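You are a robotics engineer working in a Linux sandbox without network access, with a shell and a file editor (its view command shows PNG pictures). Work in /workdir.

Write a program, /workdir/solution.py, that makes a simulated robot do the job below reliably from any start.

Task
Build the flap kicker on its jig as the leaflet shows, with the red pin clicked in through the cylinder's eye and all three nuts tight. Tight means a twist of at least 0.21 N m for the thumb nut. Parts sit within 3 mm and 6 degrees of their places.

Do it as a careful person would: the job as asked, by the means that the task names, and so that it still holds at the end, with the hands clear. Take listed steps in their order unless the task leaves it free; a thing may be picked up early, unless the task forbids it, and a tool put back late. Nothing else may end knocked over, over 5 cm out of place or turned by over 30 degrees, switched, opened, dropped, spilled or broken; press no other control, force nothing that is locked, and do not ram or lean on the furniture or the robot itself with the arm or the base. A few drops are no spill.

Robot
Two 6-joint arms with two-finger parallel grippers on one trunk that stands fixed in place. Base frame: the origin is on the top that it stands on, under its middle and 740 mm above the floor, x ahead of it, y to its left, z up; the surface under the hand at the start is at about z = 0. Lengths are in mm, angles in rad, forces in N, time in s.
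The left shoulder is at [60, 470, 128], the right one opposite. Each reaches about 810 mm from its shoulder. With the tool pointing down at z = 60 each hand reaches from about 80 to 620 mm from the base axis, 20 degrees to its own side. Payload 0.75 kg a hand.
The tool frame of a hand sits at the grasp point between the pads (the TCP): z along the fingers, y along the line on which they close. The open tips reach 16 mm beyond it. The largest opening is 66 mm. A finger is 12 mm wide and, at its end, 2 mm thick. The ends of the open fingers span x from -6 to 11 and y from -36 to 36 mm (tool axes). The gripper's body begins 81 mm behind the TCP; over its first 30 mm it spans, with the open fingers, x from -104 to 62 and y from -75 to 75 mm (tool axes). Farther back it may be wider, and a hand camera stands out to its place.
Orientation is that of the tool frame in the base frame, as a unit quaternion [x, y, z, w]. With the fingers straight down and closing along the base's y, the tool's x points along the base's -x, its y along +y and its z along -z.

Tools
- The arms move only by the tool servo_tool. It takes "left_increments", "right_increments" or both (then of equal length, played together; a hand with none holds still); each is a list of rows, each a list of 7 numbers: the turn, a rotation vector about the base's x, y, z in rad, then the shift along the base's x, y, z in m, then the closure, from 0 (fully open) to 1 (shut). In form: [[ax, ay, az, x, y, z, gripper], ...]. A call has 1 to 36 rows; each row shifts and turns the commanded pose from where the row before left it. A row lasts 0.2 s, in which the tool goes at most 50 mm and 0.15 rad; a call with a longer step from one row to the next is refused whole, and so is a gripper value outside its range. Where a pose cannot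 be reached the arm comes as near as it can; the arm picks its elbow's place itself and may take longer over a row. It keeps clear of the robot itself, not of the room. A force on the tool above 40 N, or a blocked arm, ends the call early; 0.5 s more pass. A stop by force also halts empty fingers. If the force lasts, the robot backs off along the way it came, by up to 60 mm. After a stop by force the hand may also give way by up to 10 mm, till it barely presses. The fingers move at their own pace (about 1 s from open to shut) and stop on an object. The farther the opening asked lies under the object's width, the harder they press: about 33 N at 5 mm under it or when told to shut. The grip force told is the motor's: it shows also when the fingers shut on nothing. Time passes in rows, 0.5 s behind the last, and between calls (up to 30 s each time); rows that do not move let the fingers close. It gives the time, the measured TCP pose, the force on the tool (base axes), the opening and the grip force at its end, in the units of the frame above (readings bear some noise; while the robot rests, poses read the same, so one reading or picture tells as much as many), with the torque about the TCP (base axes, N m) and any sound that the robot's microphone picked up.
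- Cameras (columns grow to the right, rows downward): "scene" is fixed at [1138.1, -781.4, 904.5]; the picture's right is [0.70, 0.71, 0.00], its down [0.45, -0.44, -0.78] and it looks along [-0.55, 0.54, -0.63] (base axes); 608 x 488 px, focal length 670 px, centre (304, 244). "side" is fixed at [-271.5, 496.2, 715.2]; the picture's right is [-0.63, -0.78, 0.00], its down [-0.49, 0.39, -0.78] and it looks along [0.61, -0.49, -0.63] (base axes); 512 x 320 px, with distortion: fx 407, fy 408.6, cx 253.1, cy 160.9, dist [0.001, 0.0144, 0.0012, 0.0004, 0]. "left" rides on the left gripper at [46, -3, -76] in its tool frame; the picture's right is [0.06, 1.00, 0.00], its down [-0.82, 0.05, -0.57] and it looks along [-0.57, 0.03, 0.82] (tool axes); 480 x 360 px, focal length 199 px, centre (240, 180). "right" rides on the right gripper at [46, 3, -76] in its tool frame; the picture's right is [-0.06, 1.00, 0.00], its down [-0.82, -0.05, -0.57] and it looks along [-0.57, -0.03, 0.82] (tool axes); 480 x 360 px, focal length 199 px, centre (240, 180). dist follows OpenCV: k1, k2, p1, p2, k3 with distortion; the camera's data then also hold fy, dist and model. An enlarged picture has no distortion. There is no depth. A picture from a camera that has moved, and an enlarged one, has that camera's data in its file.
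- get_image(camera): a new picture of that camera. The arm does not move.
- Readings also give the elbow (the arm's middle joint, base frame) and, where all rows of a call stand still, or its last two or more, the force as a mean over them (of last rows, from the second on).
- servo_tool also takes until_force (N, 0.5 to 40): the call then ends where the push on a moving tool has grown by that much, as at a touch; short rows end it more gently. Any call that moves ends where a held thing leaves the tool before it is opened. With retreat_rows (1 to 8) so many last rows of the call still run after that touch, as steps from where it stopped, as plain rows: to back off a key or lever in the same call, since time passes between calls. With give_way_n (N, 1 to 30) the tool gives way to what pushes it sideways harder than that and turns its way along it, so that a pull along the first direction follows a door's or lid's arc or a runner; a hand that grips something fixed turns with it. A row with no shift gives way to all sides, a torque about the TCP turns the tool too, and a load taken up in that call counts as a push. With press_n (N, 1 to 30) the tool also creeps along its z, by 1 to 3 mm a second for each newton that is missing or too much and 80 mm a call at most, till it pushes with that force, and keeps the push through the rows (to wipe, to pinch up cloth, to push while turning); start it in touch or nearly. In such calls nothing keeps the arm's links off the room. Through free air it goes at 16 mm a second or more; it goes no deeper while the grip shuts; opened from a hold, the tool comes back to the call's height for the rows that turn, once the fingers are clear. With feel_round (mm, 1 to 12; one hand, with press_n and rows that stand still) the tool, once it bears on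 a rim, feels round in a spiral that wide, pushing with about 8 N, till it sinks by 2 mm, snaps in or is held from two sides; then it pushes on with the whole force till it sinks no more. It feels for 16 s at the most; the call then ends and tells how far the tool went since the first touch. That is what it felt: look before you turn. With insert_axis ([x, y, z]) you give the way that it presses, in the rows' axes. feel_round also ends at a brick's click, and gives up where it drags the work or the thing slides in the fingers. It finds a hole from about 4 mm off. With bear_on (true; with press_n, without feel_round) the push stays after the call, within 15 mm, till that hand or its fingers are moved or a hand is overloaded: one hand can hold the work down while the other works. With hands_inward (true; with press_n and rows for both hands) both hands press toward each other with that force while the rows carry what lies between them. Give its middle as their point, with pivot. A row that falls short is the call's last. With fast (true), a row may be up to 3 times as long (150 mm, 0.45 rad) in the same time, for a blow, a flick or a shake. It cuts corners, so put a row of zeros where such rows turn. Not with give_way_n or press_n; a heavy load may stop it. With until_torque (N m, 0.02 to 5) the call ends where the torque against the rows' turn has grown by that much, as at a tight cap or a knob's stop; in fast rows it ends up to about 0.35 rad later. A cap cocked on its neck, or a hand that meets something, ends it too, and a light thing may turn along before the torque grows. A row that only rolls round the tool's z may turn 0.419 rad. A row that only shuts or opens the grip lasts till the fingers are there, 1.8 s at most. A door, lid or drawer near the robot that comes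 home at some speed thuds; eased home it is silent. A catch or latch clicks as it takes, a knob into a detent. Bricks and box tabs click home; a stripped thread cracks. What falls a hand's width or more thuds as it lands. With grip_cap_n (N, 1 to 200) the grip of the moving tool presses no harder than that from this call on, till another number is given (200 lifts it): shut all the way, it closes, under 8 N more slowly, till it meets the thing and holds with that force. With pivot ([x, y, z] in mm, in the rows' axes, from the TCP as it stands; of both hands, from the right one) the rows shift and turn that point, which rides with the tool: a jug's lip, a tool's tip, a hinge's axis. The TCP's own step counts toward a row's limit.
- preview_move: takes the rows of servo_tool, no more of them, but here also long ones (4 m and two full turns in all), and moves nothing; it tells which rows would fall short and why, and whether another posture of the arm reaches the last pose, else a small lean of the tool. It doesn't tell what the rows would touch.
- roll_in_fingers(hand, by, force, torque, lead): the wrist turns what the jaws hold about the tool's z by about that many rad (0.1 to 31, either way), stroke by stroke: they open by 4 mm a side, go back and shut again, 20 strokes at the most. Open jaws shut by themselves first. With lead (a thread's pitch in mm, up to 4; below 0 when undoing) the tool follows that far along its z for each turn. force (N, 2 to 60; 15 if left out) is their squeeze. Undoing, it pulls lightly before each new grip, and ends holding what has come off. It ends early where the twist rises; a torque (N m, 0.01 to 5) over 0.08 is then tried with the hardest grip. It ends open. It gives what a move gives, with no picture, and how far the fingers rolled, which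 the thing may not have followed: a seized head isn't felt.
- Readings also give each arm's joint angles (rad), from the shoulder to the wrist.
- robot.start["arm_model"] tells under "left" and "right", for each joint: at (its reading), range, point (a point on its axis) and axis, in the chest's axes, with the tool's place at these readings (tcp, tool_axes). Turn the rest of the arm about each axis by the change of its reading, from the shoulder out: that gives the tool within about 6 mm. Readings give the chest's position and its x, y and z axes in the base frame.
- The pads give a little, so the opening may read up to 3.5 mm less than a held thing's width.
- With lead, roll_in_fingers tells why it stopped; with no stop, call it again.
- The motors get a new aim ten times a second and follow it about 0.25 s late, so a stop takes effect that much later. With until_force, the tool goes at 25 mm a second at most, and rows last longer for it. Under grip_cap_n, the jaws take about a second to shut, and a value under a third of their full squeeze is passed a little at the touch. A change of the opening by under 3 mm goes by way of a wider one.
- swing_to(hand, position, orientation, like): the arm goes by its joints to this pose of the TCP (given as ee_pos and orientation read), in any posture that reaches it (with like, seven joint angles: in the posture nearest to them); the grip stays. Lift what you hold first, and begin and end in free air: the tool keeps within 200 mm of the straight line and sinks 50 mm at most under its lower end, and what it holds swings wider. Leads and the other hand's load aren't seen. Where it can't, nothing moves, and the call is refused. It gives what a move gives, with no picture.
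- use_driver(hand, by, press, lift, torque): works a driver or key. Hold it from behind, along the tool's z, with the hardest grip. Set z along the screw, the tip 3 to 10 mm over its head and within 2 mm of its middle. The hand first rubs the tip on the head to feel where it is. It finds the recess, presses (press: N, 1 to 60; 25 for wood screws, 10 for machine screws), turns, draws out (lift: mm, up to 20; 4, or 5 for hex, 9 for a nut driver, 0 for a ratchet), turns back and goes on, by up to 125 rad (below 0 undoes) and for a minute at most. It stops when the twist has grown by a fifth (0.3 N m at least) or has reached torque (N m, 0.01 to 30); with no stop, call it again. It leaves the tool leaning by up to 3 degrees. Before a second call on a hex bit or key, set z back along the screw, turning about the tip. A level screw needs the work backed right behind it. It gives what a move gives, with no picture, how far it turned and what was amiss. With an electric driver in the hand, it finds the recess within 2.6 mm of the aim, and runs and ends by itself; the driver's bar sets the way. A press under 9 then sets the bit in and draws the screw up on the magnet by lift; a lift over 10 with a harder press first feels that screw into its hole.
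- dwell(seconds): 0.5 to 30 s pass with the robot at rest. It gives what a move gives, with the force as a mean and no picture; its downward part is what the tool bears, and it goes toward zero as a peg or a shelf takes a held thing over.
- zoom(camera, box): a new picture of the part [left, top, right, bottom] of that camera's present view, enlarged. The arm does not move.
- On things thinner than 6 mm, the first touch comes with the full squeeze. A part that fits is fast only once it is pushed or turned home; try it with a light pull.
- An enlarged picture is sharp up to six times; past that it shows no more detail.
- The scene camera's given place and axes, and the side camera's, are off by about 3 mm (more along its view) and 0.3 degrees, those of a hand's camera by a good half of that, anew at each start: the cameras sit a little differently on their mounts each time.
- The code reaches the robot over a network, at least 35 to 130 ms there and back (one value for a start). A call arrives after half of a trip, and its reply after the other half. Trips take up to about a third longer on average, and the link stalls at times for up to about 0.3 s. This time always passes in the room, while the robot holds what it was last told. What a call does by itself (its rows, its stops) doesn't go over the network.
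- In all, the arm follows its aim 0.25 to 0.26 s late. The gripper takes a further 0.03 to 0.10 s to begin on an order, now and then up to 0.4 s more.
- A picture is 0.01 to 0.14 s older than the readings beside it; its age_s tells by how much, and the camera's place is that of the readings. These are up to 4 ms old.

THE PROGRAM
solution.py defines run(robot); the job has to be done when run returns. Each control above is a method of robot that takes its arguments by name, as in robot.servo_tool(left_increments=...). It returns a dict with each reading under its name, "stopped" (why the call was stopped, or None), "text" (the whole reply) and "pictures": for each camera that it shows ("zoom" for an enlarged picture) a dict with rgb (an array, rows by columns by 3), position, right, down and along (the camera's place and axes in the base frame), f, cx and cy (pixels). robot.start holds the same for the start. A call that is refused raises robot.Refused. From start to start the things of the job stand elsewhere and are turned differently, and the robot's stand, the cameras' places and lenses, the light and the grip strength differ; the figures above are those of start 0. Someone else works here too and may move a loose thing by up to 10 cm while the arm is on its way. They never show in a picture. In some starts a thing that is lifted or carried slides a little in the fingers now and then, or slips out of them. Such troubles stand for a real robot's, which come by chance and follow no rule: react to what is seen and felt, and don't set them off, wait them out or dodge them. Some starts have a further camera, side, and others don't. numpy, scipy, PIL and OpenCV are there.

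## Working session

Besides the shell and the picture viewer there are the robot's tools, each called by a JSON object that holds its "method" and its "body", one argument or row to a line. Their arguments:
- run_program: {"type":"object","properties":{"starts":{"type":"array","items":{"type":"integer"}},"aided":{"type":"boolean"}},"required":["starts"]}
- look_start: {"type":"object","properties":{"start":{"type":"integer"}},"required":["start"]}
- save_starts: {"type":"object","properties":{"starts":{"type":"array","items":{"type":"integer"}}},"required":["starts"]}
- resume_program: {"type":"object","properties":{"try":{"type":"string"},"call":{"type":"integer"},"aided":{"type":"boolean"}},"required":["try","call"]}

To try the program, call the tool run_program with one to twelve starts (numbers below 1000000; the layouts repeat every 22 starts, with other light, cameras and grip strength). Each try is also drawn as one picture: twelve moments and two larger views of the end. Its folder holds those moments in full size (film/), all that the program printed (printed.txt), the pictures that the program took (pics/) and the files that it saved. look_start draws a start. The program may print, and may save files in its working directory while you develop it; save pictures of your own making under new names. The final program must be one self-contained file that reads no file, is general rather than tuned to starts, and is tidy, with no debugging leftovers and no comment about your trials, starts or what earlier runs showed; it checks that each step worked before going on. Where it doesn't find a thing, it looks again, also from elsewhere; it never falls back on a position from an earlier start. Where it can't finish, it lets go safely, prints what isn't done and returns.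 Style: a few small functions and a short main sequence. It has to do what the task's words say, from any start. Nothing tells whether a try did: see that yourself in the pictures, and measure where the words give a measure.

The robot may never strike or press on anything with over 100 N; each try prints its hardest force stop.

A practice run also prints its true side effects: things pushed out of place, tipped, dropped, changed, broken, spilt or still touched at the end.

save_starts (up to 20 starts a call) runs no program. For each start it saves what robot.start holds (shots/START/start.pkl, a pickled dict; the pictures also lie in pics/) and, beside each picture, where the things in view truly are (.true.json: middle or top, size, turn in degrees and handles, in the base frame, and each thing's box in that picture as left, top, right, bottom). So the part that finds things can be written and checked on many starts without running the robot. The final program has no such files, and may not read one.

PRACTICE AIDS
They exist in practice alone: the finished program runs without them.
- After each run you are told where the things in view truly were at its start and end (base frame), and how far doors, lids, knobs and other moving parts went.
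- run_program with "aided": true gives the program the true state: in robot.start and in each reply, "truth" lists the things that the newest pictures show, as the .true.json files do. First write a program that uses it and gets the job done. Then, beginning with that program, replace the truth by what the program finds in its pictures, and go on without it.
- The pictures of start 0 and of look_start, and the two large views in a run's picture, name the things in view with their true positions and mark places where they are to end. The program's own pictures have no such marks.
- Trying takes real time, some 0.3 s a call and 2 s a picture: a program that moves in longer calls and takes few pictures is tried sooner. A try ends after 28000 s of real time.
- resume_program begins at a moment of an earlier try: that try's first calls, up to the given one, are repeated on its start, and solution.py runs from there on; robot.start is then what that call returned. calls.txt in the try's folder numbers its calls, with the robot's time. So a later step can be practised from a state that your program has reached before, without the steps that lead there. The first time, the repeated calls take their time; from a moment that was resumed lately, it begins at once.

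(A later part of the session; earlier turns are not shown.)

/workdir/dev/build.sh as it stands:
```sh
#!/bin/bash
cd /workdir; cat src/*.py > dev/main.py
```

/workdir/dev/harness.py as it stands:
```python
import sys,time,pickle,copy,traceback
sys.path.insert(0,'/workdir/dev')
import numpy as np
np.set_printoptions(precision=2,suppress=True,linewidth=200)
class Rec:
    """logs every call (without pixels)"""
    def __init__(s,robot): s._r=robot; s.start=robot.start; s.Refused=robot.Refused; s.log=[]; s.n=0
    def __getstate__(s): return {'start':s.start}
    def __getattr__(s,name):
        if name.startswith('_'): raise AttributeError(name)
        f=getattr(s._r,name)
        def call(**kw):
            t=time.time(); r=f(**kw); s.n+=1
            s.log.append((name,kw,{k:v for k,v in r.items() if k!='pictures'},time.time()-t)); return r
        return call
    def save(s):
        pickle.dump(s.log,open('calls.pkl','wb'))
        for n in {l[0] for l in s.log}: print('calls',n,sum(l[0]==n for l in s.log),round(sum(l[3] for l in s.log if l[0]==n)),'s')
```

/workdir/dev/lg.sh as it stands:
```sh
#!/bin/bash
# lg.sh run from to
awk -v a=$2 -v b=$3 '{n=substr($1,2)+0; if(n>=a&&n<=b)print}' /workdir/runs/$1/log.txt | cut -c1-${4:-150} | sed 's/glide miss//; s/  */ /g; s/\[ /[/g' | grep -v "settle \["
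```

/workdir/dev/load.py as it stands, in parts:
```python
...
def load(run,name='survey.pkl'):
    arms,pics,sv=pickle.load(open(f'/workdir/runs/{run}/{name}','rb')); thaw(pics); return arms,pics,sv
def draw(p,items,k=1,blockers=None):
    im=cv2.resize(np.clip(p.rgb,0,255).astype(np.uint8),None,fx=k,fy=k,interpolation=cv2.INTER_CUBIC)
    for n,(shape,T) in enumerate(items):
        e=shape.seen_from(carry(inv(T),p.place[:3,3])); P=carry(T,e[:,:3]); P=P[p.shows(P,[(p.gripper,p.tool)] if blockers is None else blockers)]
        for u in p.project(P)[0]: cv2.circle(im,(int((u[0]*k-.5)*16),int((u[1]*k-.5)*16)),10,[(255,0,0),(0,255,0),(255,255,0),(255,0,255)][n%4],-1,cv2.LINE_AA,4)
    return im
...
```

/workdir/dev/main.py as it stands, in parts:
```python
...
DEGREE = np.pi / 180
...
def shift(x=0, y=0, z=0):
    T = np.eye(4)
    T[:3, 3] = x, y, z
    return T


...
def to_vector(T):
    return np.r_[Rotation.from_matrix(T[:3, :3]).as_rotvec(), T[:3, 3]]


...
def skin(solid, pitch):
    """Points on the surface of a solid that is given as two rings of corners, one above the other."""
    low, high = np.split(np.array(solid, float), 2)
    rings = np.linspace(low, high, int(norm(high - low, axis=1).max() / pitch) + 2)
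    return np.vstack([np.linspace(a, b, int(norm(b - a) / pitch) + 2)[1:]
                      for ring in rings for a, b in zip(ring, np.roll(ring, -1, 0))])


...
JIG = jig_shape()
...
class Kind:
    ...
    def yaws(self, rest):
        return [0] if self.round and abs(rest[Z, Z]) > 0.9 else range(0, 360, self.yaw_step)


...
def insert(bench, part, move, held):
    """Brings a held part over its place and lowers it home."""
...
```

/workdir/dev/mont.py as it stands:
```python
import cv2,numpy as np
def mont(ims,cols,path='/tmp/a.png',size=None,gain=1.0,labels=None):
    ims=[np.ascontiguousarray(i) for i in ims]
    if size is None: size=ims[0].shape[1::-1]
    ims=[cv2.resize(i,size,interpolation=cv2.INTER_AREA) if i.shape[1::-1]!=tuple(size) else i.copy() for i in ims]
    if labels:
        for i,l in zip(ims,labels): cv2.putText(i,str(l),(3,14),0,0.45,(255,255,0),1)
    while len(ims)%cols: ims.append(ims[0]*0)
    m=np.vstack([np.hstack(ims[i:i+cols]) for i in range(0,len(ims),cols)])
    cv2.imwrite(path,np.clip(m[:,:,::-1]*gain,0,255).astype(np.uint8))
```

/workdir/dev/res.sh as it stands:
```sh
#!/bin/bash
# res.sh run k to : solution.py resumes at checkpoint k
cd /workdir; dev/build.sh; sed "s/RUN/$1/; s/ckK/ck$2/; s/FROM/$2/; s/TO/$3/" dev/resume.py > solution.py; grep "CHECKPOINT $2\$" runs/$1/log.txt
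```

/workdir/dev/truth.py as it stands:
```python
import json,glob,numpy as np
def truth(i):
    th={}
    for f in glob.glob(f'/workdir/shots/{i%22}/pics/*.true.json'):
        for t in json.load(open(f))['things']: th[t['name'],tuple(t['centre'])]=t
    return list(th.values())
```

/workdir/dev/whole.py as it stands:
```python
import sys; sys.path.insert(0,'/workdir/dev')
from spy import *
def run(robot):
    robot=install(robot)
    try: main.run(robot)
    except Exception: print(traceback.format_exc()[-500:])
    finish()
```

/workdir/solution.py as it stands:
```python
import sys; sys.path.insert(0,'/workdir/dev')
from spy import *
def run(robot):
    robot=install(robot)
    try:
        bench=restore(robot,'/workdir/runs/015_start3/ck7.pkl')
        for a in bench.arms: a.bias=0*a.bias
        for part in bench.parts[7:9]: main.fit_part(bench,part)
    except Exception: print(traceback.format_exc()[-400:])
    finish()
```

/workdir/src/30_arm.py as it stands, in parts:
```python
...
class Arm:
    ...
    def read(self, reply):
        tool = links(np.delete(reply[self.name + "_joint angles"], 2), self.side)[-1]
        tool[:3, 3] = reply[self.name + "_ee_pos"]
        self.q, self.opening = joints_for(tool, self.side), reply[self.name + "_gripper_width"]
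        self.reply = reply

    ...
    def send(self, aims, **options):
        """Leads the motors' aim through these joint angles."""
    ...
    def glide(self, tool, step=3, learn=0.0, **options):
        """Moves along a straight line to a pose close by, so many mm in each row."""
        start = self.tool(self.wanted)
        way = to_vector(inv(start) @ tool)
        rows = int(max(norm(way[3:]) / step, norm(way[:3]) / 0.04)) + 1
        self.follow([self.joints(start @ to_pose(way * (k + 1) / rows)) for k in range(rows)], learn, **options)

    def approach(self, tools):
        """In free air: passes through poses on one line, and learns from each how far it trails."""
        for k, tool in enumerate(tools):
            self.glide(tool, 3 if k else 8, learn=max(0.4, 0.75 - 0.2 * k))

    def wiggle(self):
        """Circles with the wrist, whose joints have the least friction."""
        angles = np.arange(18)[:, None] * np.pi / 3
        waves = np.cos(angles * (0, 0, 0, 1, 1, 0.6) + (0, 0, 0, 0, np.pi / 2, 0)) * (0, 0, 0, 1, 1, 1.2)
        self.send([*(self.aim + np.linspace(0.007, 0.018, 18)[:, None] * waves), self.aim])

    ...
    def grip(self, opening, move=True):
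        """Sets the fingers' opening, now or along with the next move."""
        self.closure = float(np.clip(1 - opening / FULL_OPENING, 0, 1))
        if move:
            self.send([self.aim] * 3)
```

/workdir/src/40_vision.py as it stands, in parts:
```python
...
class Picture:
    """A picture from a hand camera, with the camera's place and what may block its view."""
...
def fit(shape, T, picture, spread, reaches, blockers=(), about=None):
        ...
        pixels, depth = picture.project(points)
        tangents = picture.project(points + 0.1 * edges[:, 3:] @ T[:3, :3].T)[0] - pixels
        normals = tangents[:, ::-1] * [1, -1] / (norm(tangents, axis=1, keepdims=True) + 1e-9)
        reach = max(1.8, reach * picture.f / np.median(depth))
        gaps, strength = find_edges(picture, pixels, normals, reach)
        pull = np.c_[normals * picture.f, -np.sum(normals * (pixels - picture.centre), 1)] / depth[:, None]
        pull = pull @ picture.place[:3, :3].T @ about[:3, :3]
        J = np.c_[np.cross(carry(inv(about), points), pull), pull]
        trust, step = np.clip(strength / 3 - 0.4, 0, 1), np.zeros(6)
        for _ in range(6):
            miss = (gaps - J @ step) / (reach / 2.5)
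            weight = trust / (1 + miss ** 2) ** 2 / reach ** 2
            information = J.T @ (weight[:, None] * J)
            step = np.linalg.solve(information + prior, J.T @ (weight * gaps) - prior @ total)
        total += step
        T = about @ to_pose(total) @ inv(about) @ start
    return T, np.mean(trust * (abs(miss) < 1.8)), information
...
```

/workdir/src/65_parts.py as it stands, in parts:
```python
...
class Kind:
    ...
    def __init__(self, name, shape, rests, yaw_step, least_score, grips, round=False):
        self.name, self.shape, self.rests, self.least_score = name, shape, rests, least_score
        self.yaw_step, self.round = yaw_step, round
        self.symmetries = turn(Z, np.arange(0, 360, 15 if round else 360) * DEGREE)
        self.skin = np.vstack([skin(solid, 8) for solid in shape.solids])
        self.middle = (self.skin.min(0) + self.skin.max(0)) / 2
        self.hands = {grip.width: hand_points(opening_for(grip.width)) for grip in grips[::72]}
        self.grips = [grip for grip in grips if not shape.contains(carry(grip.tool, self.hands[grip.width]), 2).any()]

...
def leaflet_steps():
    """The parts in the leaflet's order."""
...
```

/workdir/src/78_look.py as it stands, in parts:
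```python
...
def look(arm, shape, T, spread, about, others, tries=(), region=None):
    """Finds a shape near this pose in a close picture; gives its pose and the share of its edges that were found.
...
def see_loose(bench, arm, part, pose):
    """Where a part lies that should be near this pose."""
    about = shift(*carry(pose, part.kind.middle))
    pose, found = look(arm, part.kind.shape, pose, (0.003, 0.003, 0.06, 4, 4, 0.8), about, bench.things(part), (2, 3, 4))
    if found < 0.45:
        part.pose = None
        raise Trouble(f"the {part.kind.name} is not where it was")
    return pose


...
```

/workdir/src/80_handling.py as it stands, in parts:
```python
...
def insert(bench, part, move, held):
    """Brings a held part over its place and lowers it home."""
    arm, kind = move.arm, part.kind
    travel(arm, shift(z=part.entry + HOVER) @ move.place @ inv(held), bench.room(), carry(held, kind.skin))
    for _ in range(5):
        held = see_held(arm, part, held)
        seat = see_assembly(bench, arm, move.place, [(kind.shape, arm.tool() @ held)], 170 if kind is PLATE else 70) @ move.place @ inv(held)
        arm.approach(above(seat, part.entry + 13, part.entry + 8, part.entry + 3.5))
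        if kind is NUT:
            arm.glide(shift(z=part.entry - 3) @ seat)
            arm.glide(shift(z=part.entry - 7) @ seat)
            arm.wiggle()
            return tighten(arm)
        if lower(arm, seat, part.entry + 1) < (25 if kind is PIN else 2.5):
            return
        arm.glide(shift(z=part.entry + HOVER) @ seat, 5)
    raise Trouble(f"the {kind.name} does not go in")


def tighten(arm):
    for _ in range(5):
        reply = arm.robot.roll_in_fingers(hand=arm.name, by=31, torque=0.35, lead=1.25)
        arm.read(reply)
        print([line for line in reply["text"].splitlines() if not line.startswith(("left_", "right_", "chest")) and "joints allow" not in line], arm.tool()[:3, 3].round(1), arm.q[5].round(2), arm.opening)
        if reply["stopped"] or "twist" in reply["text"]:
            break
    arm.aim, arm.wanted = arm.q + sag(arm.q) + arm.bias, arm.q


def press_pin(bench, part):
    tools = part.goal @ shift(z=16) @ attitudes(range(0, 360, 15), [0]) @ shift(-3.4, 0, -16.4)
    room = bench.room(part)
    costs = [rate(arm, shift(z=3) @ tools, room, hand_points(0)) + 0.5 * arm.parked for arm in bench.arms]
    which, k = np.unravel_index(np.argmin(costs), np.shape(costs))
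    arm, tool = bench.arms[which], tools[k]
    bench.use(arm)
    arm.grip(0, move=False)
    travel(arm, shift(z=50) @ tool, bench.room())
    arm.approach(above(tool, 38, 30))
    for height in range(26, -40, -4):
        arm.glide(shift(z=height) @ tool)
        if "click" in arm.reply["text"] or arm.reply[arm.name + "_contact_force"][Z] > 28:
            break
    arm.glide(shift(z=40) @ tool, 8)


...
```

{"method": "resume_program", "body": {
  "try": "runs/015_start3",
  "call": 255
}}

```text
start 3: the program ran to its end; ended at 385 s after 2 calls; force stops 0; side effects: none; picture: runs/016_start3/film.png
truly, at the start (base frame, mm): spacer sleeve middle [146.0, 21.0, 13.0], turned -172.0 degrees; spacer sleeve middle [58.0, -276.0, 13.0], turned 93.0 degrees; pivot bush middle [181.0, -73.0, 20.0], turned 18.0 degrees; flap finger middle [142.0, 105.0, 13.0], turned -104.0 degrees; nose roller middle [181.0, -288.0, 12.0], turned -143.0 degrees; air cylinder middle [373.0, -212.0, 18.0], turned -90.0 degrees; cheek plate middle [386.0, 273.0, 22.0], turned 0.0 degrees; lock pin middle [319.0, 444.0, 7.0], turned 152.0 degrees; thumb nut middle [107.0, 189.0, 9.0], turned -151.0 degrees; thumb nut middle [206.0, 178.0, 9.0], turned -29.0 degrees; thumb nut middle [483.0, 142.0, 9.0], turned 161.0 degrees; plywood rest middle [386.0, 276.0, 9.0], turned -90.0 degrees; leaflet middle [651.0, -22.0, 133.0], turned -83.0 degrees; pin block middle [250.0, 435.0, 17.0], turned -90.0 degrees
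truly, at the end (base frame, mm): spacer sleeve middle [265.0, 23.0, 43.0], turned -171.0 degrees; spacer sleeve middle [287.0, 126.0, 43.0], turned -135.0 degrees; pivot bush middle [307.0, 172.0, 43.0], turned -28.0 degrees; flap finger middle [255.0, -35.0, 43.0], turned -70.0 degrees; nose roller middle [301.0, -77.0, 42.0], turned -141.0 degrees; air cylinder middle [337.0, 43.0, 47.0], turned -28.0 degrees; cheek plate middle [282.0, 50.0, 60.0], turned -90.0 degrees; lock pin middle [319.0, 444.0, 7.0], turned 152.0 degrees; thumb nut middle [107.0, 189.0, 9.0], turned -151.0 degrees; thumb nut middle [206.0, 178.0, 9.0], turned -29.0 degrees; thumb nut middle [483.0, 142.0, 9.0], turned 161.0 degrees; pin block middle [250.0, 435.0, 17.0], turned -90.0 degrees; plywood rest middle [386.0, 276.0, 9.0], turned -90.0 degrees
workdir/dev/main.py", line 1276, in fit_part
    held = pick(bench, part, move)
  File "/workdir/dev/main.py", line 1180, in pick
    part.pose = see_loose(bench, arm, part, move.pose)
                ~~~~~~~~~^^^^^^^^^^^^^^^^^^^^^^^^^^^^^
  File "/workdir/dev/main.py", line 1140, in see_loose
    raise Trouble(f"the {part.kind.name} is not where it was")
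main.Trouble: the pin is not where it was

calls 257 t 384.6
```

```bash
cd /workdir; tail -3 runs/016_start3/log.txt; python3 - <<'E'
import sys; sys.path.insert(0,'/workdir/dev')
import cv2,numpy as np,glob,pickle
l=pickle.load(open('runs/016_start3/looks.pkl','rb'))[0]
a=l['rgb'][...,::-1]; b=cv2.imread(glob.glob('runs/016_start3/v*jpg')[0])
g=cv2.GaussianBlur(16*np.sqrt(l['rgb'].astype(np.float32)),(0,0),1.5); m=np.hypot(cv2.Sobel(g,-1,1,0),cv2.Sobel(g,-1,0,1))/8
cv2.imwrite('/tmp/m.png',np.hstack([a,b,np.clip(m*80,0,255).astype(np.uint8)])); print(l['f'])
E
```

```text
[255 t0] MOVE pin left w 18 tilt 38 45 [ 67. 409.   9.] [13. 30. 64.] True
[257 t385] see_loose found 0.41 rot [-0.01  0.01  1.63] xyz [ 3.62 -1.88 -0.14]
[257 t385] TROUBLE the pin is not where it was
627.2
```

View /tmp/m.png

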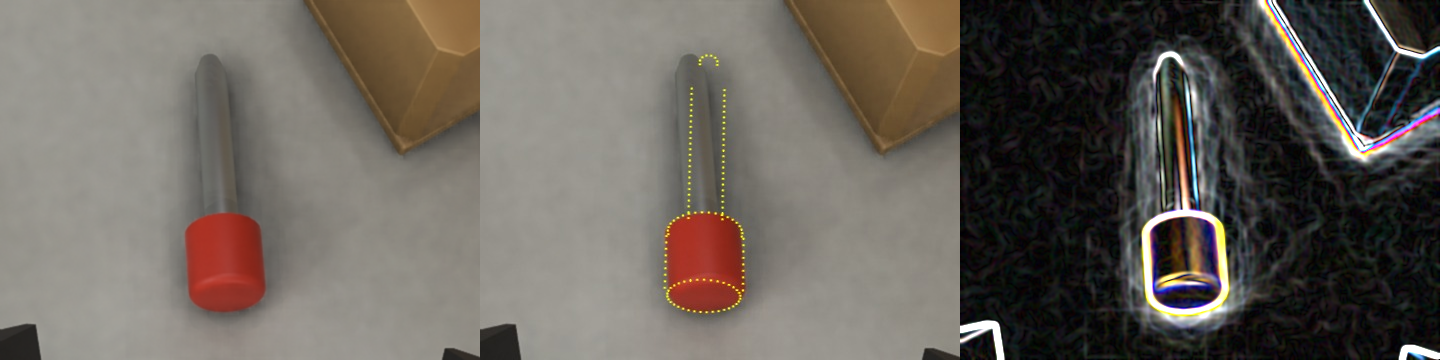

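```bash
cd /workdir; python3 - <<'E'
p='src/40_vision.py'; s=open(p).read()
s=s.replace("np.clip(strength / 3 - 0.4, 0, 1)","np.clip(strength / 2 - 0.35, 0, 1)")
open(p,'w').write(s)
p='src/65_parts.py'; s=open(p).read()
s=s.replace("        self.middle = (self.skin.min(0) + self.skin.max(0)) / 2\n","        self.middle = shape.spots.mean(0)\n        self.radius = norm(self.skin - self.middle, axis=1).max()\n")
open(p,'w').write(s)
p='src/78_look.py'; s=open(p).read()
s=s.replace("""    pose, found = look(arm, part.kind.shape, pose, (0.003, 0.003, 0.06, 4, 4, 0.8), about, bench.things(part), (2, 3, 4))""","""    spread = (0.003, 0.003, min(0.12, 5 / part.kind.radius), 4, 4, 0.8)
    pose, found = look(arm, part.kind.shape, pose, spread, about, bench.things(part), (2, 3, 4))""")
open(p,'w').write(s)
E
cat >> dev/load.py <<'E'
class Still:
    """stand-in arm + picture from a saved look"""
    def __init__(s,l): s.l=l; s.q=l['q']; s.opening=l['opening']; s.name=l['arm']; s.mount=inv(l['tool'])@l['place']
    def tool(s,q=None): return s.l['tool']
    def picture(s):
        l=s.l; return Picture(s,dict(f=l['f'],cx=l['centre'][0],cy=l['centre'][1],rgb=l['rgb']))
def looks(*runs):
    for r in runs:
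        for l in pickle.load(open(f'/workdir/runs/{r}/looks.pkl','rb')): l['run']=r; yield l
def vec(T): v=to_vector(T); return f'rot {(v[:3]/DEGREE).round(1)} xyz {v[3:].round(1)}'.replace('  ',' ')
class NoBench:
    def things(s,p=None): return [(JIG,shift())]
E
cat > dev/t_loose.py <<'E'
exec(open('/workdir/dev/load.py').read())
P=leaflet_steps()
for l in looks(*sys.argv[1:]):
    if l['who']!='see_loose': continue
    a=Still(l); pic=a.picture(); main.snap=lambda *a,**k:pic; p=P[l['part']]
    r=[]; f=main.look
    main.look=lambda *a,**k:(r.append(f(*a,**k)),r[-1])[1]
    for d in (0,14):
        try: see_loose(NoBench(),a,p,shift(d)@l['T'])
        except Trouble: pass
    main.look=f; A=l['about']
    print(l['run'],l['n'],p.kind.name,f"{l['out'][1]:.2f}->{r[0][1]:.2f} off:{r[1][1]:.2f}",vec(inv(A)@r[0][0]@inv(l['out'][0])@A))
E
dev/build.sh; OMP_NUM_THREADS=1 python3 dev/t_loose.py 015_start0 015_start2 015_start3 016_start3
```

```text
015_start0 51 bush 0.96->0.98 off:0.19 rot [-0. -0. -0.] xyz [ 0.  0. -0.1]
015_start0 71 sleeve 0.55->0.59 off:0.20 rot [ 0. -0. 0.] xyz [-0. 0. -0.]
015_start2 50 bush 0.96->0.98 off:0.17 rot [ 0. -0.  0.8] xyz [-0. -0. -0.]
015_start2 68 sleeve 0.70->0.77 off:0.30 rot [-0. -0. 10.9] xyz [ 0.6 -0. -0. ]
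015_start2 98 sleeve 0.73->0.74 off:0.22 rot [-0. -0. -0.2] xyz [0. 0. 0.]
015_start2 115 roller 0.86->0.85 off:0.18 rot [ 0. -0. -0.3] xyz [ 0. 0. -0.]
015_start2 154 flap finger 1.00->1.00 off:0.42 rot [-0. -0. -0.] xyz [-0. -0.  0.1]
015_start2 181 cylinder 0.72->0.71 off:0.29 rot [ 0. -0.  0.1] xyz [-0. -0. -0.]
015_start3 49 bush 0.96->0.98 off:0.24 rot [-0. -0.  0.8] xyz [-0. -0. -0.]
015_start3 67 sleeve 0.76->0.81 off:0.09 rot [-0.  0.  2.1] xyz [0.1 0.1 0. ]
015_start3 107 sleeve 0.71->0.77 off:0.12 rot [ 0. -0.  0.2] xyz [ 0. 0. -0.]
015_start3 137 roller 0.88->0.89 off:0.19 rot [0. 0. 5.8] xyz [0.1 0.2 0. ]
015_start3 185 flap finger 0.90->0.93 off:0.26 rot [ 0. 0. -0.] xyz [-0. -0. 0.]
015_start3 203 cylinder 0.75->0.71 off:0.26 rot [ 0. -0. 0.] xyz [0. 0.1 0.1]
015_start3 241 top plate 1.00->0.99 off:0.49 rot [-0. 0. 0.] xyz [-0. -0. 0.]
015_start3 257 pin 0.45->0.79 off:0.21 rot [0. 0. 3.4] xyz [ 1. -0.9 -0.2]
016_start3 257 pin 0.41->0.78 off:0.22 rot [ 0. -0.  4.5] xyz [ 1.3 -1.3 -0.3]
```

```bash
cd /workdir; python3 - <<'E'
p='src/78_look.py'; s=open(p).read()
s=s.replace("""    spread = (0.003, 0.003, min(0.12, 5 / part.kind.radius), 4, 4, 0.8)
""","""    spread = (0.003, 0.003, 5 / part.kind.radius if len(part.kind.yaws(pose)) > 1 else 0.003, 4, 4, 0.8)
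""")
open(p,'w').write(s)
E
dev/build.sh
```

```text
(no output)
```

{"method": "resume_program", "body": {
  "try": "runs/015_start3",
  "call": 255
}}

```text
start 3: the program ran to its end; ended at 514 s after 59 calls; force stops 0; side effects: none; picture: runs/017_start3/film.png
truly, at the start (base frame, mm): spacer sleeve middle [146.0, 21.0, 13.0], turned -172.0 degrees; spacer sleeve middle [58.0, -276.0, 13.0], turned 93.0 degrees; pivot bush middle [181.0, -73.0, 20.0], turned 18.0 degrees; flap finger middle [142.0, 105.0, 13.0], turned -104.0 degrees; nose roller middle [181.0, -288.0, 12.0], turned -143.0 degrees; air cylinder middle [373.0, -212.0, 18.0], turned -90.0 degrees; cheek plate middle [386.0, 273.0, 22.0], turned 0.0 degrees; lock pin middle [319.0, 444.0, 7.0], turned 152.0 degrees; thumb nut middle [107.0, 189.0, 9.0], turned -151.0 degrees; thumb nut middle [206.0, 178.0, 9.0], turned -29.0 degrees; thumb nut middle [483.0, 142.0, 9.0], turned 161.0 degrees; plywood rest middle [386.0, 276.0, 9.0], turned -90.0 degrees; leaflet middle [651.0, -22.0, 133.0], turned -83.0 degrees; pin block middle [250.0, 435.0, 17.0], turned -90.0 degrees
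truly, at the end (base frame, mm): spacer sleeve middle [265.0, 23.0, 43.0], turned -171.0 degrees; pivot bush middle [307.0, 172.0, 43.0], turned -28.0 degrees; flap finger middle [255.0, -35.0, 43.0], turned -70.0 degrees; nose roller middle [301.0, -77.0, 42.0], turned -141.0 degrees; air cylinder middle [337.0, 43.0, 47.0], turned -28.0 degrees; cheek plate middle [282.0, 50.0, 60.0], turned -90.0 degrees; lock pin middle [268.0, 80.0, 49.0], turned 110.0 degrees; thumb nut middle [287.0, 126.0, 79.0], turned -56.0 degrees; thumb nut middle [206.0, 178.0, 9.0], turned -29.0 degrees; thumb nut middle [483.0, 142.0, 9.0], turned 161.0 degrees; plywood rest middle [386.0, 276.0, 9.0], turned -90.0 degrees; pin block middle [250.0, 435.0, 17.0], turned -90.0 degrees; leaflet middle [651.0, -22.0, 133.0], turned -83.0 degrees
['t: 510.6', 'fingers rolled: 4.939', 'strokes: 7', 'stopped: the arm has no room for the strokes'] [31.2 77.  90.2] -3.06 28.4
calls 314 t 513.8
```

```bash
cd /workdir; dev/lg.sh 017_start3 255 320 200; python3 - <<'E'
import pickle
L=pickle.load(open('runs/017_start3/calls.pkl','rb'))
for n,kw,r,t in L[-4:]: print(n,r['t'],r['left_joint angles'],r['left_ee_pos'],r['left_ft_torque'])
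print(L[-3][2]['text'])
E
```

```text
[255 t0] CHECKPOINT 7
[255 t0] MOVE pin left w 18 tilt 38 45 [67. 409. 9.] [13. 30. 64.] True
[257 t386] see_loose found 0.87 rot [-0.01 0.01 6.45] xyz [2.62 -1.45 -0.48]
[258 t387] approach [-0.1 0.8 1. ] z 36.5 F [6. 2. -3.]
[259 t389] approach [-0.1 0.2 -0.8] z 22.8 F [2. 1. 2.]
[260 t390] approach [-0.1 -0.3 -0.5] z 16.1 F [2. 1. 3.]
[261 t392] grip 0 -> 16.3 32.8
[264 t400] see_held found 0.91 rot [0.24 1.05 -0.27] xyz [0.06 -0.11 -0.81]
[265 t400] see_assembly found 0.79 rot [0.04 -0.05 -0.1 ] xyz [-0.87 -0.08 0.43]
[266 t401] approach [-0.3 0.6 -0.7] z 141.6 F [1. -2. 3.]
[267 t402] approach [0. -0.2 -0.4] z 137.0 F [1. -2. 3.]
[268 t403] approach [0.5 -0.4 -0.5] z 132.3 F [2. -2. 3.]
[269 t404] lower [-0.3 -0. 0.8] z 125.1 F [1. -1. 2.]
[270 t405] lower [-0.7 0.1 0.1] z 118.4 F [1. -2. 3.]
[271 t406] lower [-0.1 -0.1 -0.1] z 112.2 F [0. -2. 2.]
[272 t407] lower [0.1 -0.4 1.9] z 108.2 F [0. -1. 4.]
[273 t408] lower [0. -0.3 3.6] z 103.9 F [-1. -1. 7.]
[274 t409] lower [0.3 -0.2 7. ] z 101.3 F [-3. -1. 10.]
[275 t410] lower [0.3 -0.2 4.5] z 101.3 F [-3. 3. 9.]
[276 t414] WIGGLE [1.2 -0. 3.6]
[277 t416] grip 29 -> 29.2 0.1
[278 t417] release [-0.3 1.4 -1.6] z 132.3 F [-1. 10. -0.]
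[280 t424] approach [0.7 -0. 1. ] z 135.4 F [1. -1. 2.]
[281 t425] approach [0.2 0.3 -0. ] z 126.4 F [-1. -1. 3.]
[282 t426] press_pin [-0. 0.8 -0.8] z 121.5 F [-1. -0. 2.]
[283 t427] press_pin [0.4 -0.2 1.9] z 120.3 F [4. -7. -0.]
[284 t428] press_pin [0.6 -0.3 3. ] z 117.4 F [4. -7. 2.]
[285 t428] press_pin [1. -0.6 3.4] z 113.8 F [2. -2. 9.]
[286 t430] press_pin [1.4 -1.3 6.4] z 112.8 F [0. -0. 10.]
[287 t430] press_pin [1.3 -1.4 6. ] z 108.4 F [1. -0. 10.]
[288 t431] press_pin [1.4 -1.1 6.3] z 104.7 F [0. -1. 10.]
[289 t432] press_pin [1.2 -1. 5.4] z 99.8 F [-0. -1. 10.]
[290 t433] reply {'heard': 'snap'}
[290 t433] press_pin [1. -0.7 5.9] z 96.3 F [-0. -0. 11.]
[291 t434] press_pin [1.1 -0.7 9.7] z 96.1 F [-1. 0. 18.]
[292 t435] press_pin [1.1 -0.8 13.7] z 96.1 F [-1. 2. 21.]
[293 t436] press_pin [1.1 -0.8 17.7] z 96.1 F [-2. 4. 26.]
[294 t437] press_pin [1.1 -0.9 21.6] z 96.1 F [-2. 5. 33.]
[295 t439] press_pin [-0.3 1.7 -2. ] z 134.4 F [-0. 1. -4.]
[295 t439] CHECKPOINT 8
[295 t439] MOVE nut left w 29.4 tilt 0 0 [-148. 140. 0.] [32. 76. 64.] True
[297 t442] see_loose found 0.85 rot [-0.01 -0. -0. ] xyz [-0.66 -0.91 0.35]
[298 t444] approach [-0.4 0.1 -1.8] z 43.1 F [1. -1. 3.]
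[299 t445] approach [-0.7 0.1 -0.5] z 29.4 F [-1. -1. 3.]
[300 t447] approach [0.5 -0.7 0.4] z 21.3 F [0. -1. 3.]
[301 t448] grip 0 -> 27.0 33.7
[304 t454] see_held found 0.88 rot [-0.23 0.59 0.06] xyz [-0.95 -0.18 -1.8 ]
[305 t454] see_assembly found 0.74 rot [0.11 -0.06 0.07] xyz [-0.33 -0.12 -0.02]
[306 t455] approach [0.5 -0.2 -0.5] z 110.8 F [1. -2. 2.]
[307 t456] approach [0.5 0.1 0.8] z 107.1 F [1. -0. 2.]
[308 t457] approach [0.2 0.2 0.2] z 102.0 F [-0. -2. 3.]
[309 t458] insert [0.1 0.6 0.2] z 95.5 F [1. -2. 2.]
[310 t459] insert [0.1 -0.1 0.1] z 91.4 F [1. -2. 5.]
[311 t463] WIGGLE [0.1 -0.1 -0.1]
[312 t511] reply {'stopped': 'the arm has no room for the strokes', 'fingers rolled': 4.939, 'strokes': 7}
[313 t512] grip 40.4 -> 40.8 0.1
[314 t514] release [-2.2 -0.5 -2.5] z 142.8 F [0. 1. -5.]
servo_tool 463.3 [0.962, 0.248, 0.0, 1.707, 0.044, 1.19, -0.068] [287.3, 130.0, 91.9] [0.12, -0.05, -0.14]
roll_in_fingers 510.6 [0.972, 0.255, 0.0, 1.702, 0.023, 1.203, -3.058] [286.0, 131.0, 90.8] [-0.14, 0.18, 0.07]
servo_tool 512.0 [0.974, 0.255, 0.0, 1.702, 0.021, 1.201, -3.058] [285.7, 130.3, 90.9] [0.04, 0.09, 0.06]
servo_tool 513.8 [0.984, 0.199, 0.0, 1.597, 0.017, 1.361, -3.06] [282.3, 129.3, 143.3] [-0.01, -0.08, 0.05]
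t: 510.6
left_ee_pos: [286.0, 131.0, 90.8]
left_orientation: [0.905, -0.426, -0.014, 0.004]
left_contact_force: [-0.4, 1.4, -0.5]
left_ft_torque: [-0.14, 0.18, 0.07]
left_gripper_width: 28.4
left_grasp_force: 12.7
left_joint angles: [0.972, 0.255, 0.0, 1.702, 0.023, 1.203, -3.058]
left_elbow: [133.9, 361.4, 403.3]
right_ee_pos: [267.8, -448.9, 248.6]
right_orientation: [-0.05, 0.998, 0.001, 0.039]
right_contact_force: [-0.2, -1.0, 0.6]
right_ft_torque: [-0.02, -0.02, 0.0]
right_gripper_width: 37.3
right_grasp_force: 0.1
right_joint angles: [0.103, -0.546, 0.0, 2.009, -0.002, 1.6, 0.003]
right_elbow: [-46.3, -483.5, 416.4]
chest position: [0.1, 0.1, 128.0]
chest axes: [[1.0, 0.0, 0.0], [0.0, 1.0, 0.0], [0.0, 0.0, 1.0]]
fingers rolled: 4.939
strokes: 7
stopped: the arm has no room for the strokes
```

```bash
cd /workdir
grep -c . runs/017_start3/calls.txt; head -2 runs/017_start3/calls.txt
python3 - <<'E'
p='src/80_handling.py'; s=open(p).read()
a=s.index("def tighten(arm):"); b=s.index("def press_pin")
s=s[:a]+'''def tighten(arm):
    def twist(end, step, **options):
        aims = np.tile(arm.aim, (int(abs(end - arm.aim[5]) / step) + 1, 1))
        aims[:, 5] = np.linspace(arm.aim[5], end, len(aims) + 1)[1:]
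        try:
            arm.send(aims, **options)
        except Trouble:
            pass
        r = arm.reply
        print(r["t"], round(end, 2), arm.q[5].round(3), arm.tool()[:3, 3].round(1), r[arm.name + "_ft_torque"], r[arm.name + "_contact_force"], arm.opening, r["stopped"], r.get("heard"))
        return r["stopped"]
    for _ in range(9):
        if twist(-2.9 * arm.side, 0.4, until_torque=0.3):
            break
        arm.grip(40)
        twist(2.9 * arm.side, 0.4)
        arm.wanted = np.r_[arm.wanted[:5], arm.q[5]]
        arm.glide(shift(z=-1.15) @ arm.tool(arm.wanted))
        arm.grip(0)
    for _ in range(8):
        twist(arm.aim[5] - 0.02 * arm.side, 0.02)
    for _ in range(3):
        twist(arm.aim[5] - 0.1 * arm.side, 0.02)


'''+s[b:]
s=s.replace("""            arm.glide(shift(z=part.entry - 7) @ seat)
            arm.wiggle()
""","""            arm.glide(shift(z=part.entry - 7) @ seat)
            arm.glide(shift(z=part.entry - 11) @ seat)
""")
open(p,'w').write(s)
E
dev/res.sh 017_start3 8 9
```

```text
314
1 0.9 s swing_to
2 1.6 s swing_to
[295 t439] CHECKPOINT 8
```

{"method": "resume_program", "body": {
  "try": "runs/017_start3",
  "call": 295
}}

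```text
start 3: the program ran to its end; ended at 553 s after 65 calls; force stops 0; side effects: none; picture: runs/018_start3/film.png
truly, at the start (base frame, mm): spacer sleeve middle [146.0, 21.0, 13.0], turned -172.0 degrees; spacer sleeve middle [58.0, -276.0, 13.0], turned 93.0 degrees; pivot bush middle [181.0, -73.0, 20.0], turned 18.0 degrees; flap finger middle [142.0, 105.0, 13.0], turned -104.0 degrees; nose roller middle [181.0, -288.0, 12.0], turned -143.0 degrees; air cylinder middle [373.0, -212.0, 18.0], turned -90.0 degrees; cheek plate middle [386.0, 273.0, 22.0], turned 0.0 degrees; lock pin middle [319.0, 444.0, 7.0], turned 152.0 degrees; thumb nut middle [107.0, 189.0, 9.0], turned -151.0 degrees; thumb nut middle [206.0, 178.0, 9.0], turned -29.0 degrees; thumb nut middle [483.0, 142.0, 9.0], turned 161.0 degrees; plywood rest middle [386.0, 276.0, 9.0], turned -90.0 degrees; leaflet middle [651.0, -22.0, 133.0], turned -83.0 degrees; pin block middle [250.0, 435.0, 17.0], turned -90.0 degrees
truly, at the end (base frame, mm): spacer sleeve middle [265.0, 22.0, 43.0], turned -171.0 degrees; pivot bush middle [307.0, 172.0, 43.0], turned -29.0 degrees; flap finger middle [255.0, -35.0, 43.0], turned -70.0 degrees; nose roller middle [301.0, -77.0, 42.0], turned -141.0 degrees; air cylinder middle [337.0, 43.0, 47.0], turned -28.0 degrees; cheek plate middle [281.0, 50.0, 60.0], turned -90.0 degrees; lock pin middle [268.0, 80.0, 49.0], turned 109.0 degrees; thumb nut middle [287.0, 126.0, 72.0], turned 162.0 degrees; thumb nut middle [206.0, 178.0, 9.0], turned -29.0 degrees; thumb nut middle [483.0, 142.0, 9.0], turned 161.0 degrees; plywood rest middle [386.0, 276.0, 9.0], turned -90.0 degrees; pin block middle [250.0, 435.0,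 17.0], turned -90.0 degrees; leaflet middle [651.0, -22.0, 133.0], turned -83.0 degrees
462.1 -2.9 -2.882 [32.6 75.8 90. ] [0.05, 0.0, 0.12] [-3.5, 3.1, 4.8] 27.3 None None
467.0 2.9 2.888 [33.9 77.9 84.8] [-0.03, -0.15, -0.08] [-1.3, 2.7, -1.2] 40.4 None None
472.6 -2.9 -2.883 [32.3 75.7 86.8] [0.09, -0.14, 0.14] [3.7, -4.5, 0.1] 27.5 None None
477.5 2.9 2.887 [31.8 75.5 88.4] [-0.07, -0.03, -0.06] [1.4, -2.5, -0.9] 40.1 None None
483.2 -2.9 -2.882 [32.8 75.7 84.1] [-0.03, -0.14, 0.09] [-1.8, 1.7, -0.4] 27.3 None None
488.3 2.9 2.896 [33.3 77.1 82.3] [0.0, 0.01, -0.1] [0.7, -0.5, 0.5] 40.4 None None
494.4 -2.9 -2.879 [32.7 75.5 85.7] [-0.09, -0.14, 0.13] [1.7, -2.2, 1.1] 27.1 None None
499.3 2.9 2.892 [31.8 75.7 86.5] [0.08, 0.0, -0.1] [2.4, -2.7, -0.1] 40.3 None None
505.0 -2.9 -2.884 [32.7 75.6 81.8] [0.03, -0.19, 0.12] [-1.7, 1.9, 1.1] 27.5 None None
509.9 2.9 2.889 [32.1 75.4 81.3] [-0.01, 0.06, -0.05] [1.5, -1.4, 1.4] 40.2 None None
515.6 -2.9 -2.879 [32.5 75.7 82.4] [-0.07, -0.06, 0.12] [2.5, -4.4, 0.2] 27.4 None None
520.5 2.9 2.89 [33.3 76.8 83.8] [-0.11, -0.09, -0.08] [1.4, -1.3, -1.9] 40.2 None None
526.9 -2.9 -2.882 [33.2 75.1 80.8] [0.1, -0.13, 0.12] [-0.9, 0.0, 1.2] 27.5 None None
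532.0 2.9 2.894 [32.6 75.5 80.6] [-0.05, -0.08, -0.11] [-2.2, 1.3, 1.1] 40.4 None None
536.3 -2.9 1.68 [31.8 74.6 80.8] [-0.12, -0.03, -0.33] [0.5, 0.1, 0.5] 27.5 stopped in row 4 (left hand): the torque grew by the amount asked; the commanded pose is now the measured one None
537.3 1.66 1.685 [31.8 74.6 80.8] [0.05, 0.09, 0.05] [1.9, -2.5, 4.0] 27.7 None None
538.2 1.64 1.682 [31.8 74.6 80.8] [0.02, -0.05, 0.38] [2.3, -4.5, 3.0] 27.7 None None
539.2 1.62 1.663 [31.8 74.6 80.8] [0.01, 0.04, 0.39] [0.9, -2.9, 3.1] 27.7 None None
540.1 1.6 1.64 [31.8 74.6 80.7] [-0.32, -0.25, 0.35] [-3.3, 3.3, -2.0] 27.7 None None
541.1 1.58 1.621 [31.8 74.6 80.7] [-0.04, -0.08, 0.37] [-2.0, -0.7, 1.7] 27.7 None None
542.1 1.56 1.596 [31.8 74.6 80.7] [-0.12, -0.12, 0.38] [-1.5, -0.5, 0.4] 27.7 None None
543.0 1.54 1.582 [31.8 74.6 80.7] [0.06, -0.06, 0.36] [1.6, -2.9, 2.7] 27.7 None None
544.0 1.52 1.556 [31.7 74.7 80.7] [-0.22, -0.23, 0.39] [-4.6, 3.5, -2.5] 27.7 None None
546.0 1.42 1.457 [31.9 74.8 80.7] [-0.07, -0.06, 0.42] [-1.4, -0.1, 1.0] 27.7 None None
547.7 1.32 1.364 [32.  75.  80.7] [-0.07, -0.16, 0.52] [-0.1, -2.5, 2.3] 27.4 None None
549.6 1.22 1.255 [30.9 74.7 80.9] [-0.08, -0.16, 0.42] [-1.3, -1.4, 1.5] 28.0 None None
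calls 360 t 552.7
```

```bash
cd /workdir; sed -n '344,348p' runs/018_start3/calls.txt | tr '\n' ';'; cat > solution.py <<'E'
import sys; sys.path.insert(0,'/workdir/dev')
from spy import *
def run(robot):
    r=robot.start; out=[]
    def step(d,g=1):
        z=Rotation.from_quat(r['left_orientation']).as_matrix()[:,2]
        return robot.servo_tool(left_increments=[[*(z*d/3),0,0,0,g]]*3)
    for k in range(26):
        r=step(0.5 if k==0 else 0.1)
        t=[t for t in robot.get_image(camera='left')['truth'] if t['name']=='thumb nut' and t['centre'][2]>50][0]
        out.append(f"{r['left_joint angles'][6]:.2f}:{t['yaw']:.0f}:{r['left_ft_torque'][2]}"+(r.get('heard') or ''))
    print(' '.join(out)); print(t)
E
```

```text
344 532.0 s servo_tool;345 532.8 s servo_tool;346 534.4 s servo_tool;347 536.3 s servo_tool;348 537.3 s servo_tool;
```

{"method": "resume_program", "body": {
  "try": "runs/018_start3",
  "call": 346,
  "aided": true
}}

```text
start 3: the program ran to its end; ended at 567 s after 52 calls; force stops 0; side effects: kick nut is still touched; picture: runs/019_start3/film.png
truly, at the start (base frame, mm): spacer sleeve middle [146.0, 21.0, 13.0], turned -172.0 degrees; spacer sleeve middle [58.0, -276.0, 13.0], turned 93.0 degrees; pivot bush middle [181.0, -73.0, 20.0], turned 18.0 degrees; flap finger middle [142.0, 105.0, 13.0], turned -104.0 degrees; nose roller middle [181.0, -288.0, 12.0], turned -143.0 degrees; air cylinder middle [373.0, -212.0, 18.0], turned -90.0 degrees; cheek plate middle [386.0, 273.0, 22.0], turned 0.0 degrees; lock pin middle [319.0, 444.0, 7.0], turned 152.0 degrees; thumb nut middle [107.0, 189.0, 9.0], turned -151.0 degrees; thumb nut middle [206.0, 178.0, 9.0], turned -29.0 degrees; thumb nut middle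 [483.0, 142.0, 9.0], turned 161.0 degrees; plywood rest middle [386.0, 276.0, 9.0], turned -90.0 degrees; leaflet middle [651.0, -22.0, 133.0], turned -83.0 degrees; pin block middle [250.0, 435.0, 17.0], turned -90.0 degrees
truly, at the end (base frame, mm): spacer sleeve middle [265.0, 22.0, 43.0], turned -171.0 degrees; pivot bush middle [307.0, 172.0, 43.0], turned -29.0 degrees; flap finger middle [255.0, -35.0, 43.0], turned -70.0 degrees; nose roller middle [301.0, -77.0, 42.0], turned -141.0 degrees; air cylinder middle [337.0, 43.0, 47.0], turned -28.0 degrees; cheek plate middle [282.0, 50.0, 60.0], turned -90.0 degrees; lock pin middle [268.0, 80.0, 49.0], turned 109.0 degrees; thumb nut middle [287.0, 126.0, 72.0], turned 162.0 degrees; thumb nut middle [206.0, 178.0, 9.0], turned -29.0 degrees; thumb nut middle [483.0, 142.0, 9.0], turned 161.0 degrees; plywood rest middle [386.0, 276.0, 9.0], turned -90.0 degrees; pin block middle [250.0, 435.0, 17.0], turned -90.0 degrees; leaflet middle [651.0, -22.0, 133.0], turned -83.0 degrees
2.41:-143:0.17 2.31:-149:0.19 2.21:-154:0.16 2.10:-160:0.22 2.01:-165:0.22 1.91:-171:0.24 1.81:-176:0.31 1.71:178:0.35 1.61:173:0.4 1.51:167:0.44 1.41:163:0.54 1.31:163:0.49 1.21:163:0.37 1.10:163:0.24 1.00:163:0.4 0.90:163:0.39 0.81:163:0.41 0.70:163:0.34 0.60:163:0.68 0.50:163:0.61 0.39:163:0.49 0.29:163:0.58 0.19:162:0.65 0.08:162:0.54 -0.03:162:0.46 -0.14:162:0.42
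{'name': 'thumb nut', 'centre': [287.0, 126.0, 72.0], 'size': [29.0, 29.0, 17.0], 'yaw': 162.0, 'tilt': 0, 'foot_top_z': [64.0, 81.0]}
```

```bash
cd /workdir
python3 - <<'E'
import sys; sys.path.insert(0,'/workdir/dev')
exec(open('/workdir/dev/load.py').read())
want=[('015_start2',None,1),('015_start2',None,3),('015_start2',None,0),('015_start2',None,4),('017_start3',None,8),('015_start2',None,5)]
P=leaflet_steps(); ims=[]
for run,_,k in want:
    ls=[l for l in looks(run) if l['part']==k and l['who']==('see_held' if k!=5 else 'see_loose')]
    l=ls[0]; p=Still(l).picture(); ims.append(draw(p,[(P[k].kind.shape,l['out'][0])],1)); print(k,l['f'],vec(inv(l['about'])@l['out'][0]@inv(l['T'])@l['about']))
cv2.imwrite('/tmp/m.png',np.vstack([np.hstack(ims[:3]),np.hstack(ims[3:])])[...,::-1])
E
```

```text
1 700.9 rot [-0.  0.2 -0. ] xyz [ 0.2 -0.2 -2.7]
3 507.1 rot [-0.2 -0.4 0. ] xyz [-0.1 -0.2 -0.6]
0 507.1 rot [-0.1 0.2 -0. ] xyz [ 0.2 -0.2 -0.8]
4 294.2 rot [-0.2 -0.5 -0.1] xyz [-0.3 -0.1 -0.6]
8 662.0 rot [-0.2 0.6 0.1] xyz [-1. -0.2 -1.8]
5 301.7 rot [-0.  0. -0.5] xyz [ 1.2 -1.2 0.2]
```

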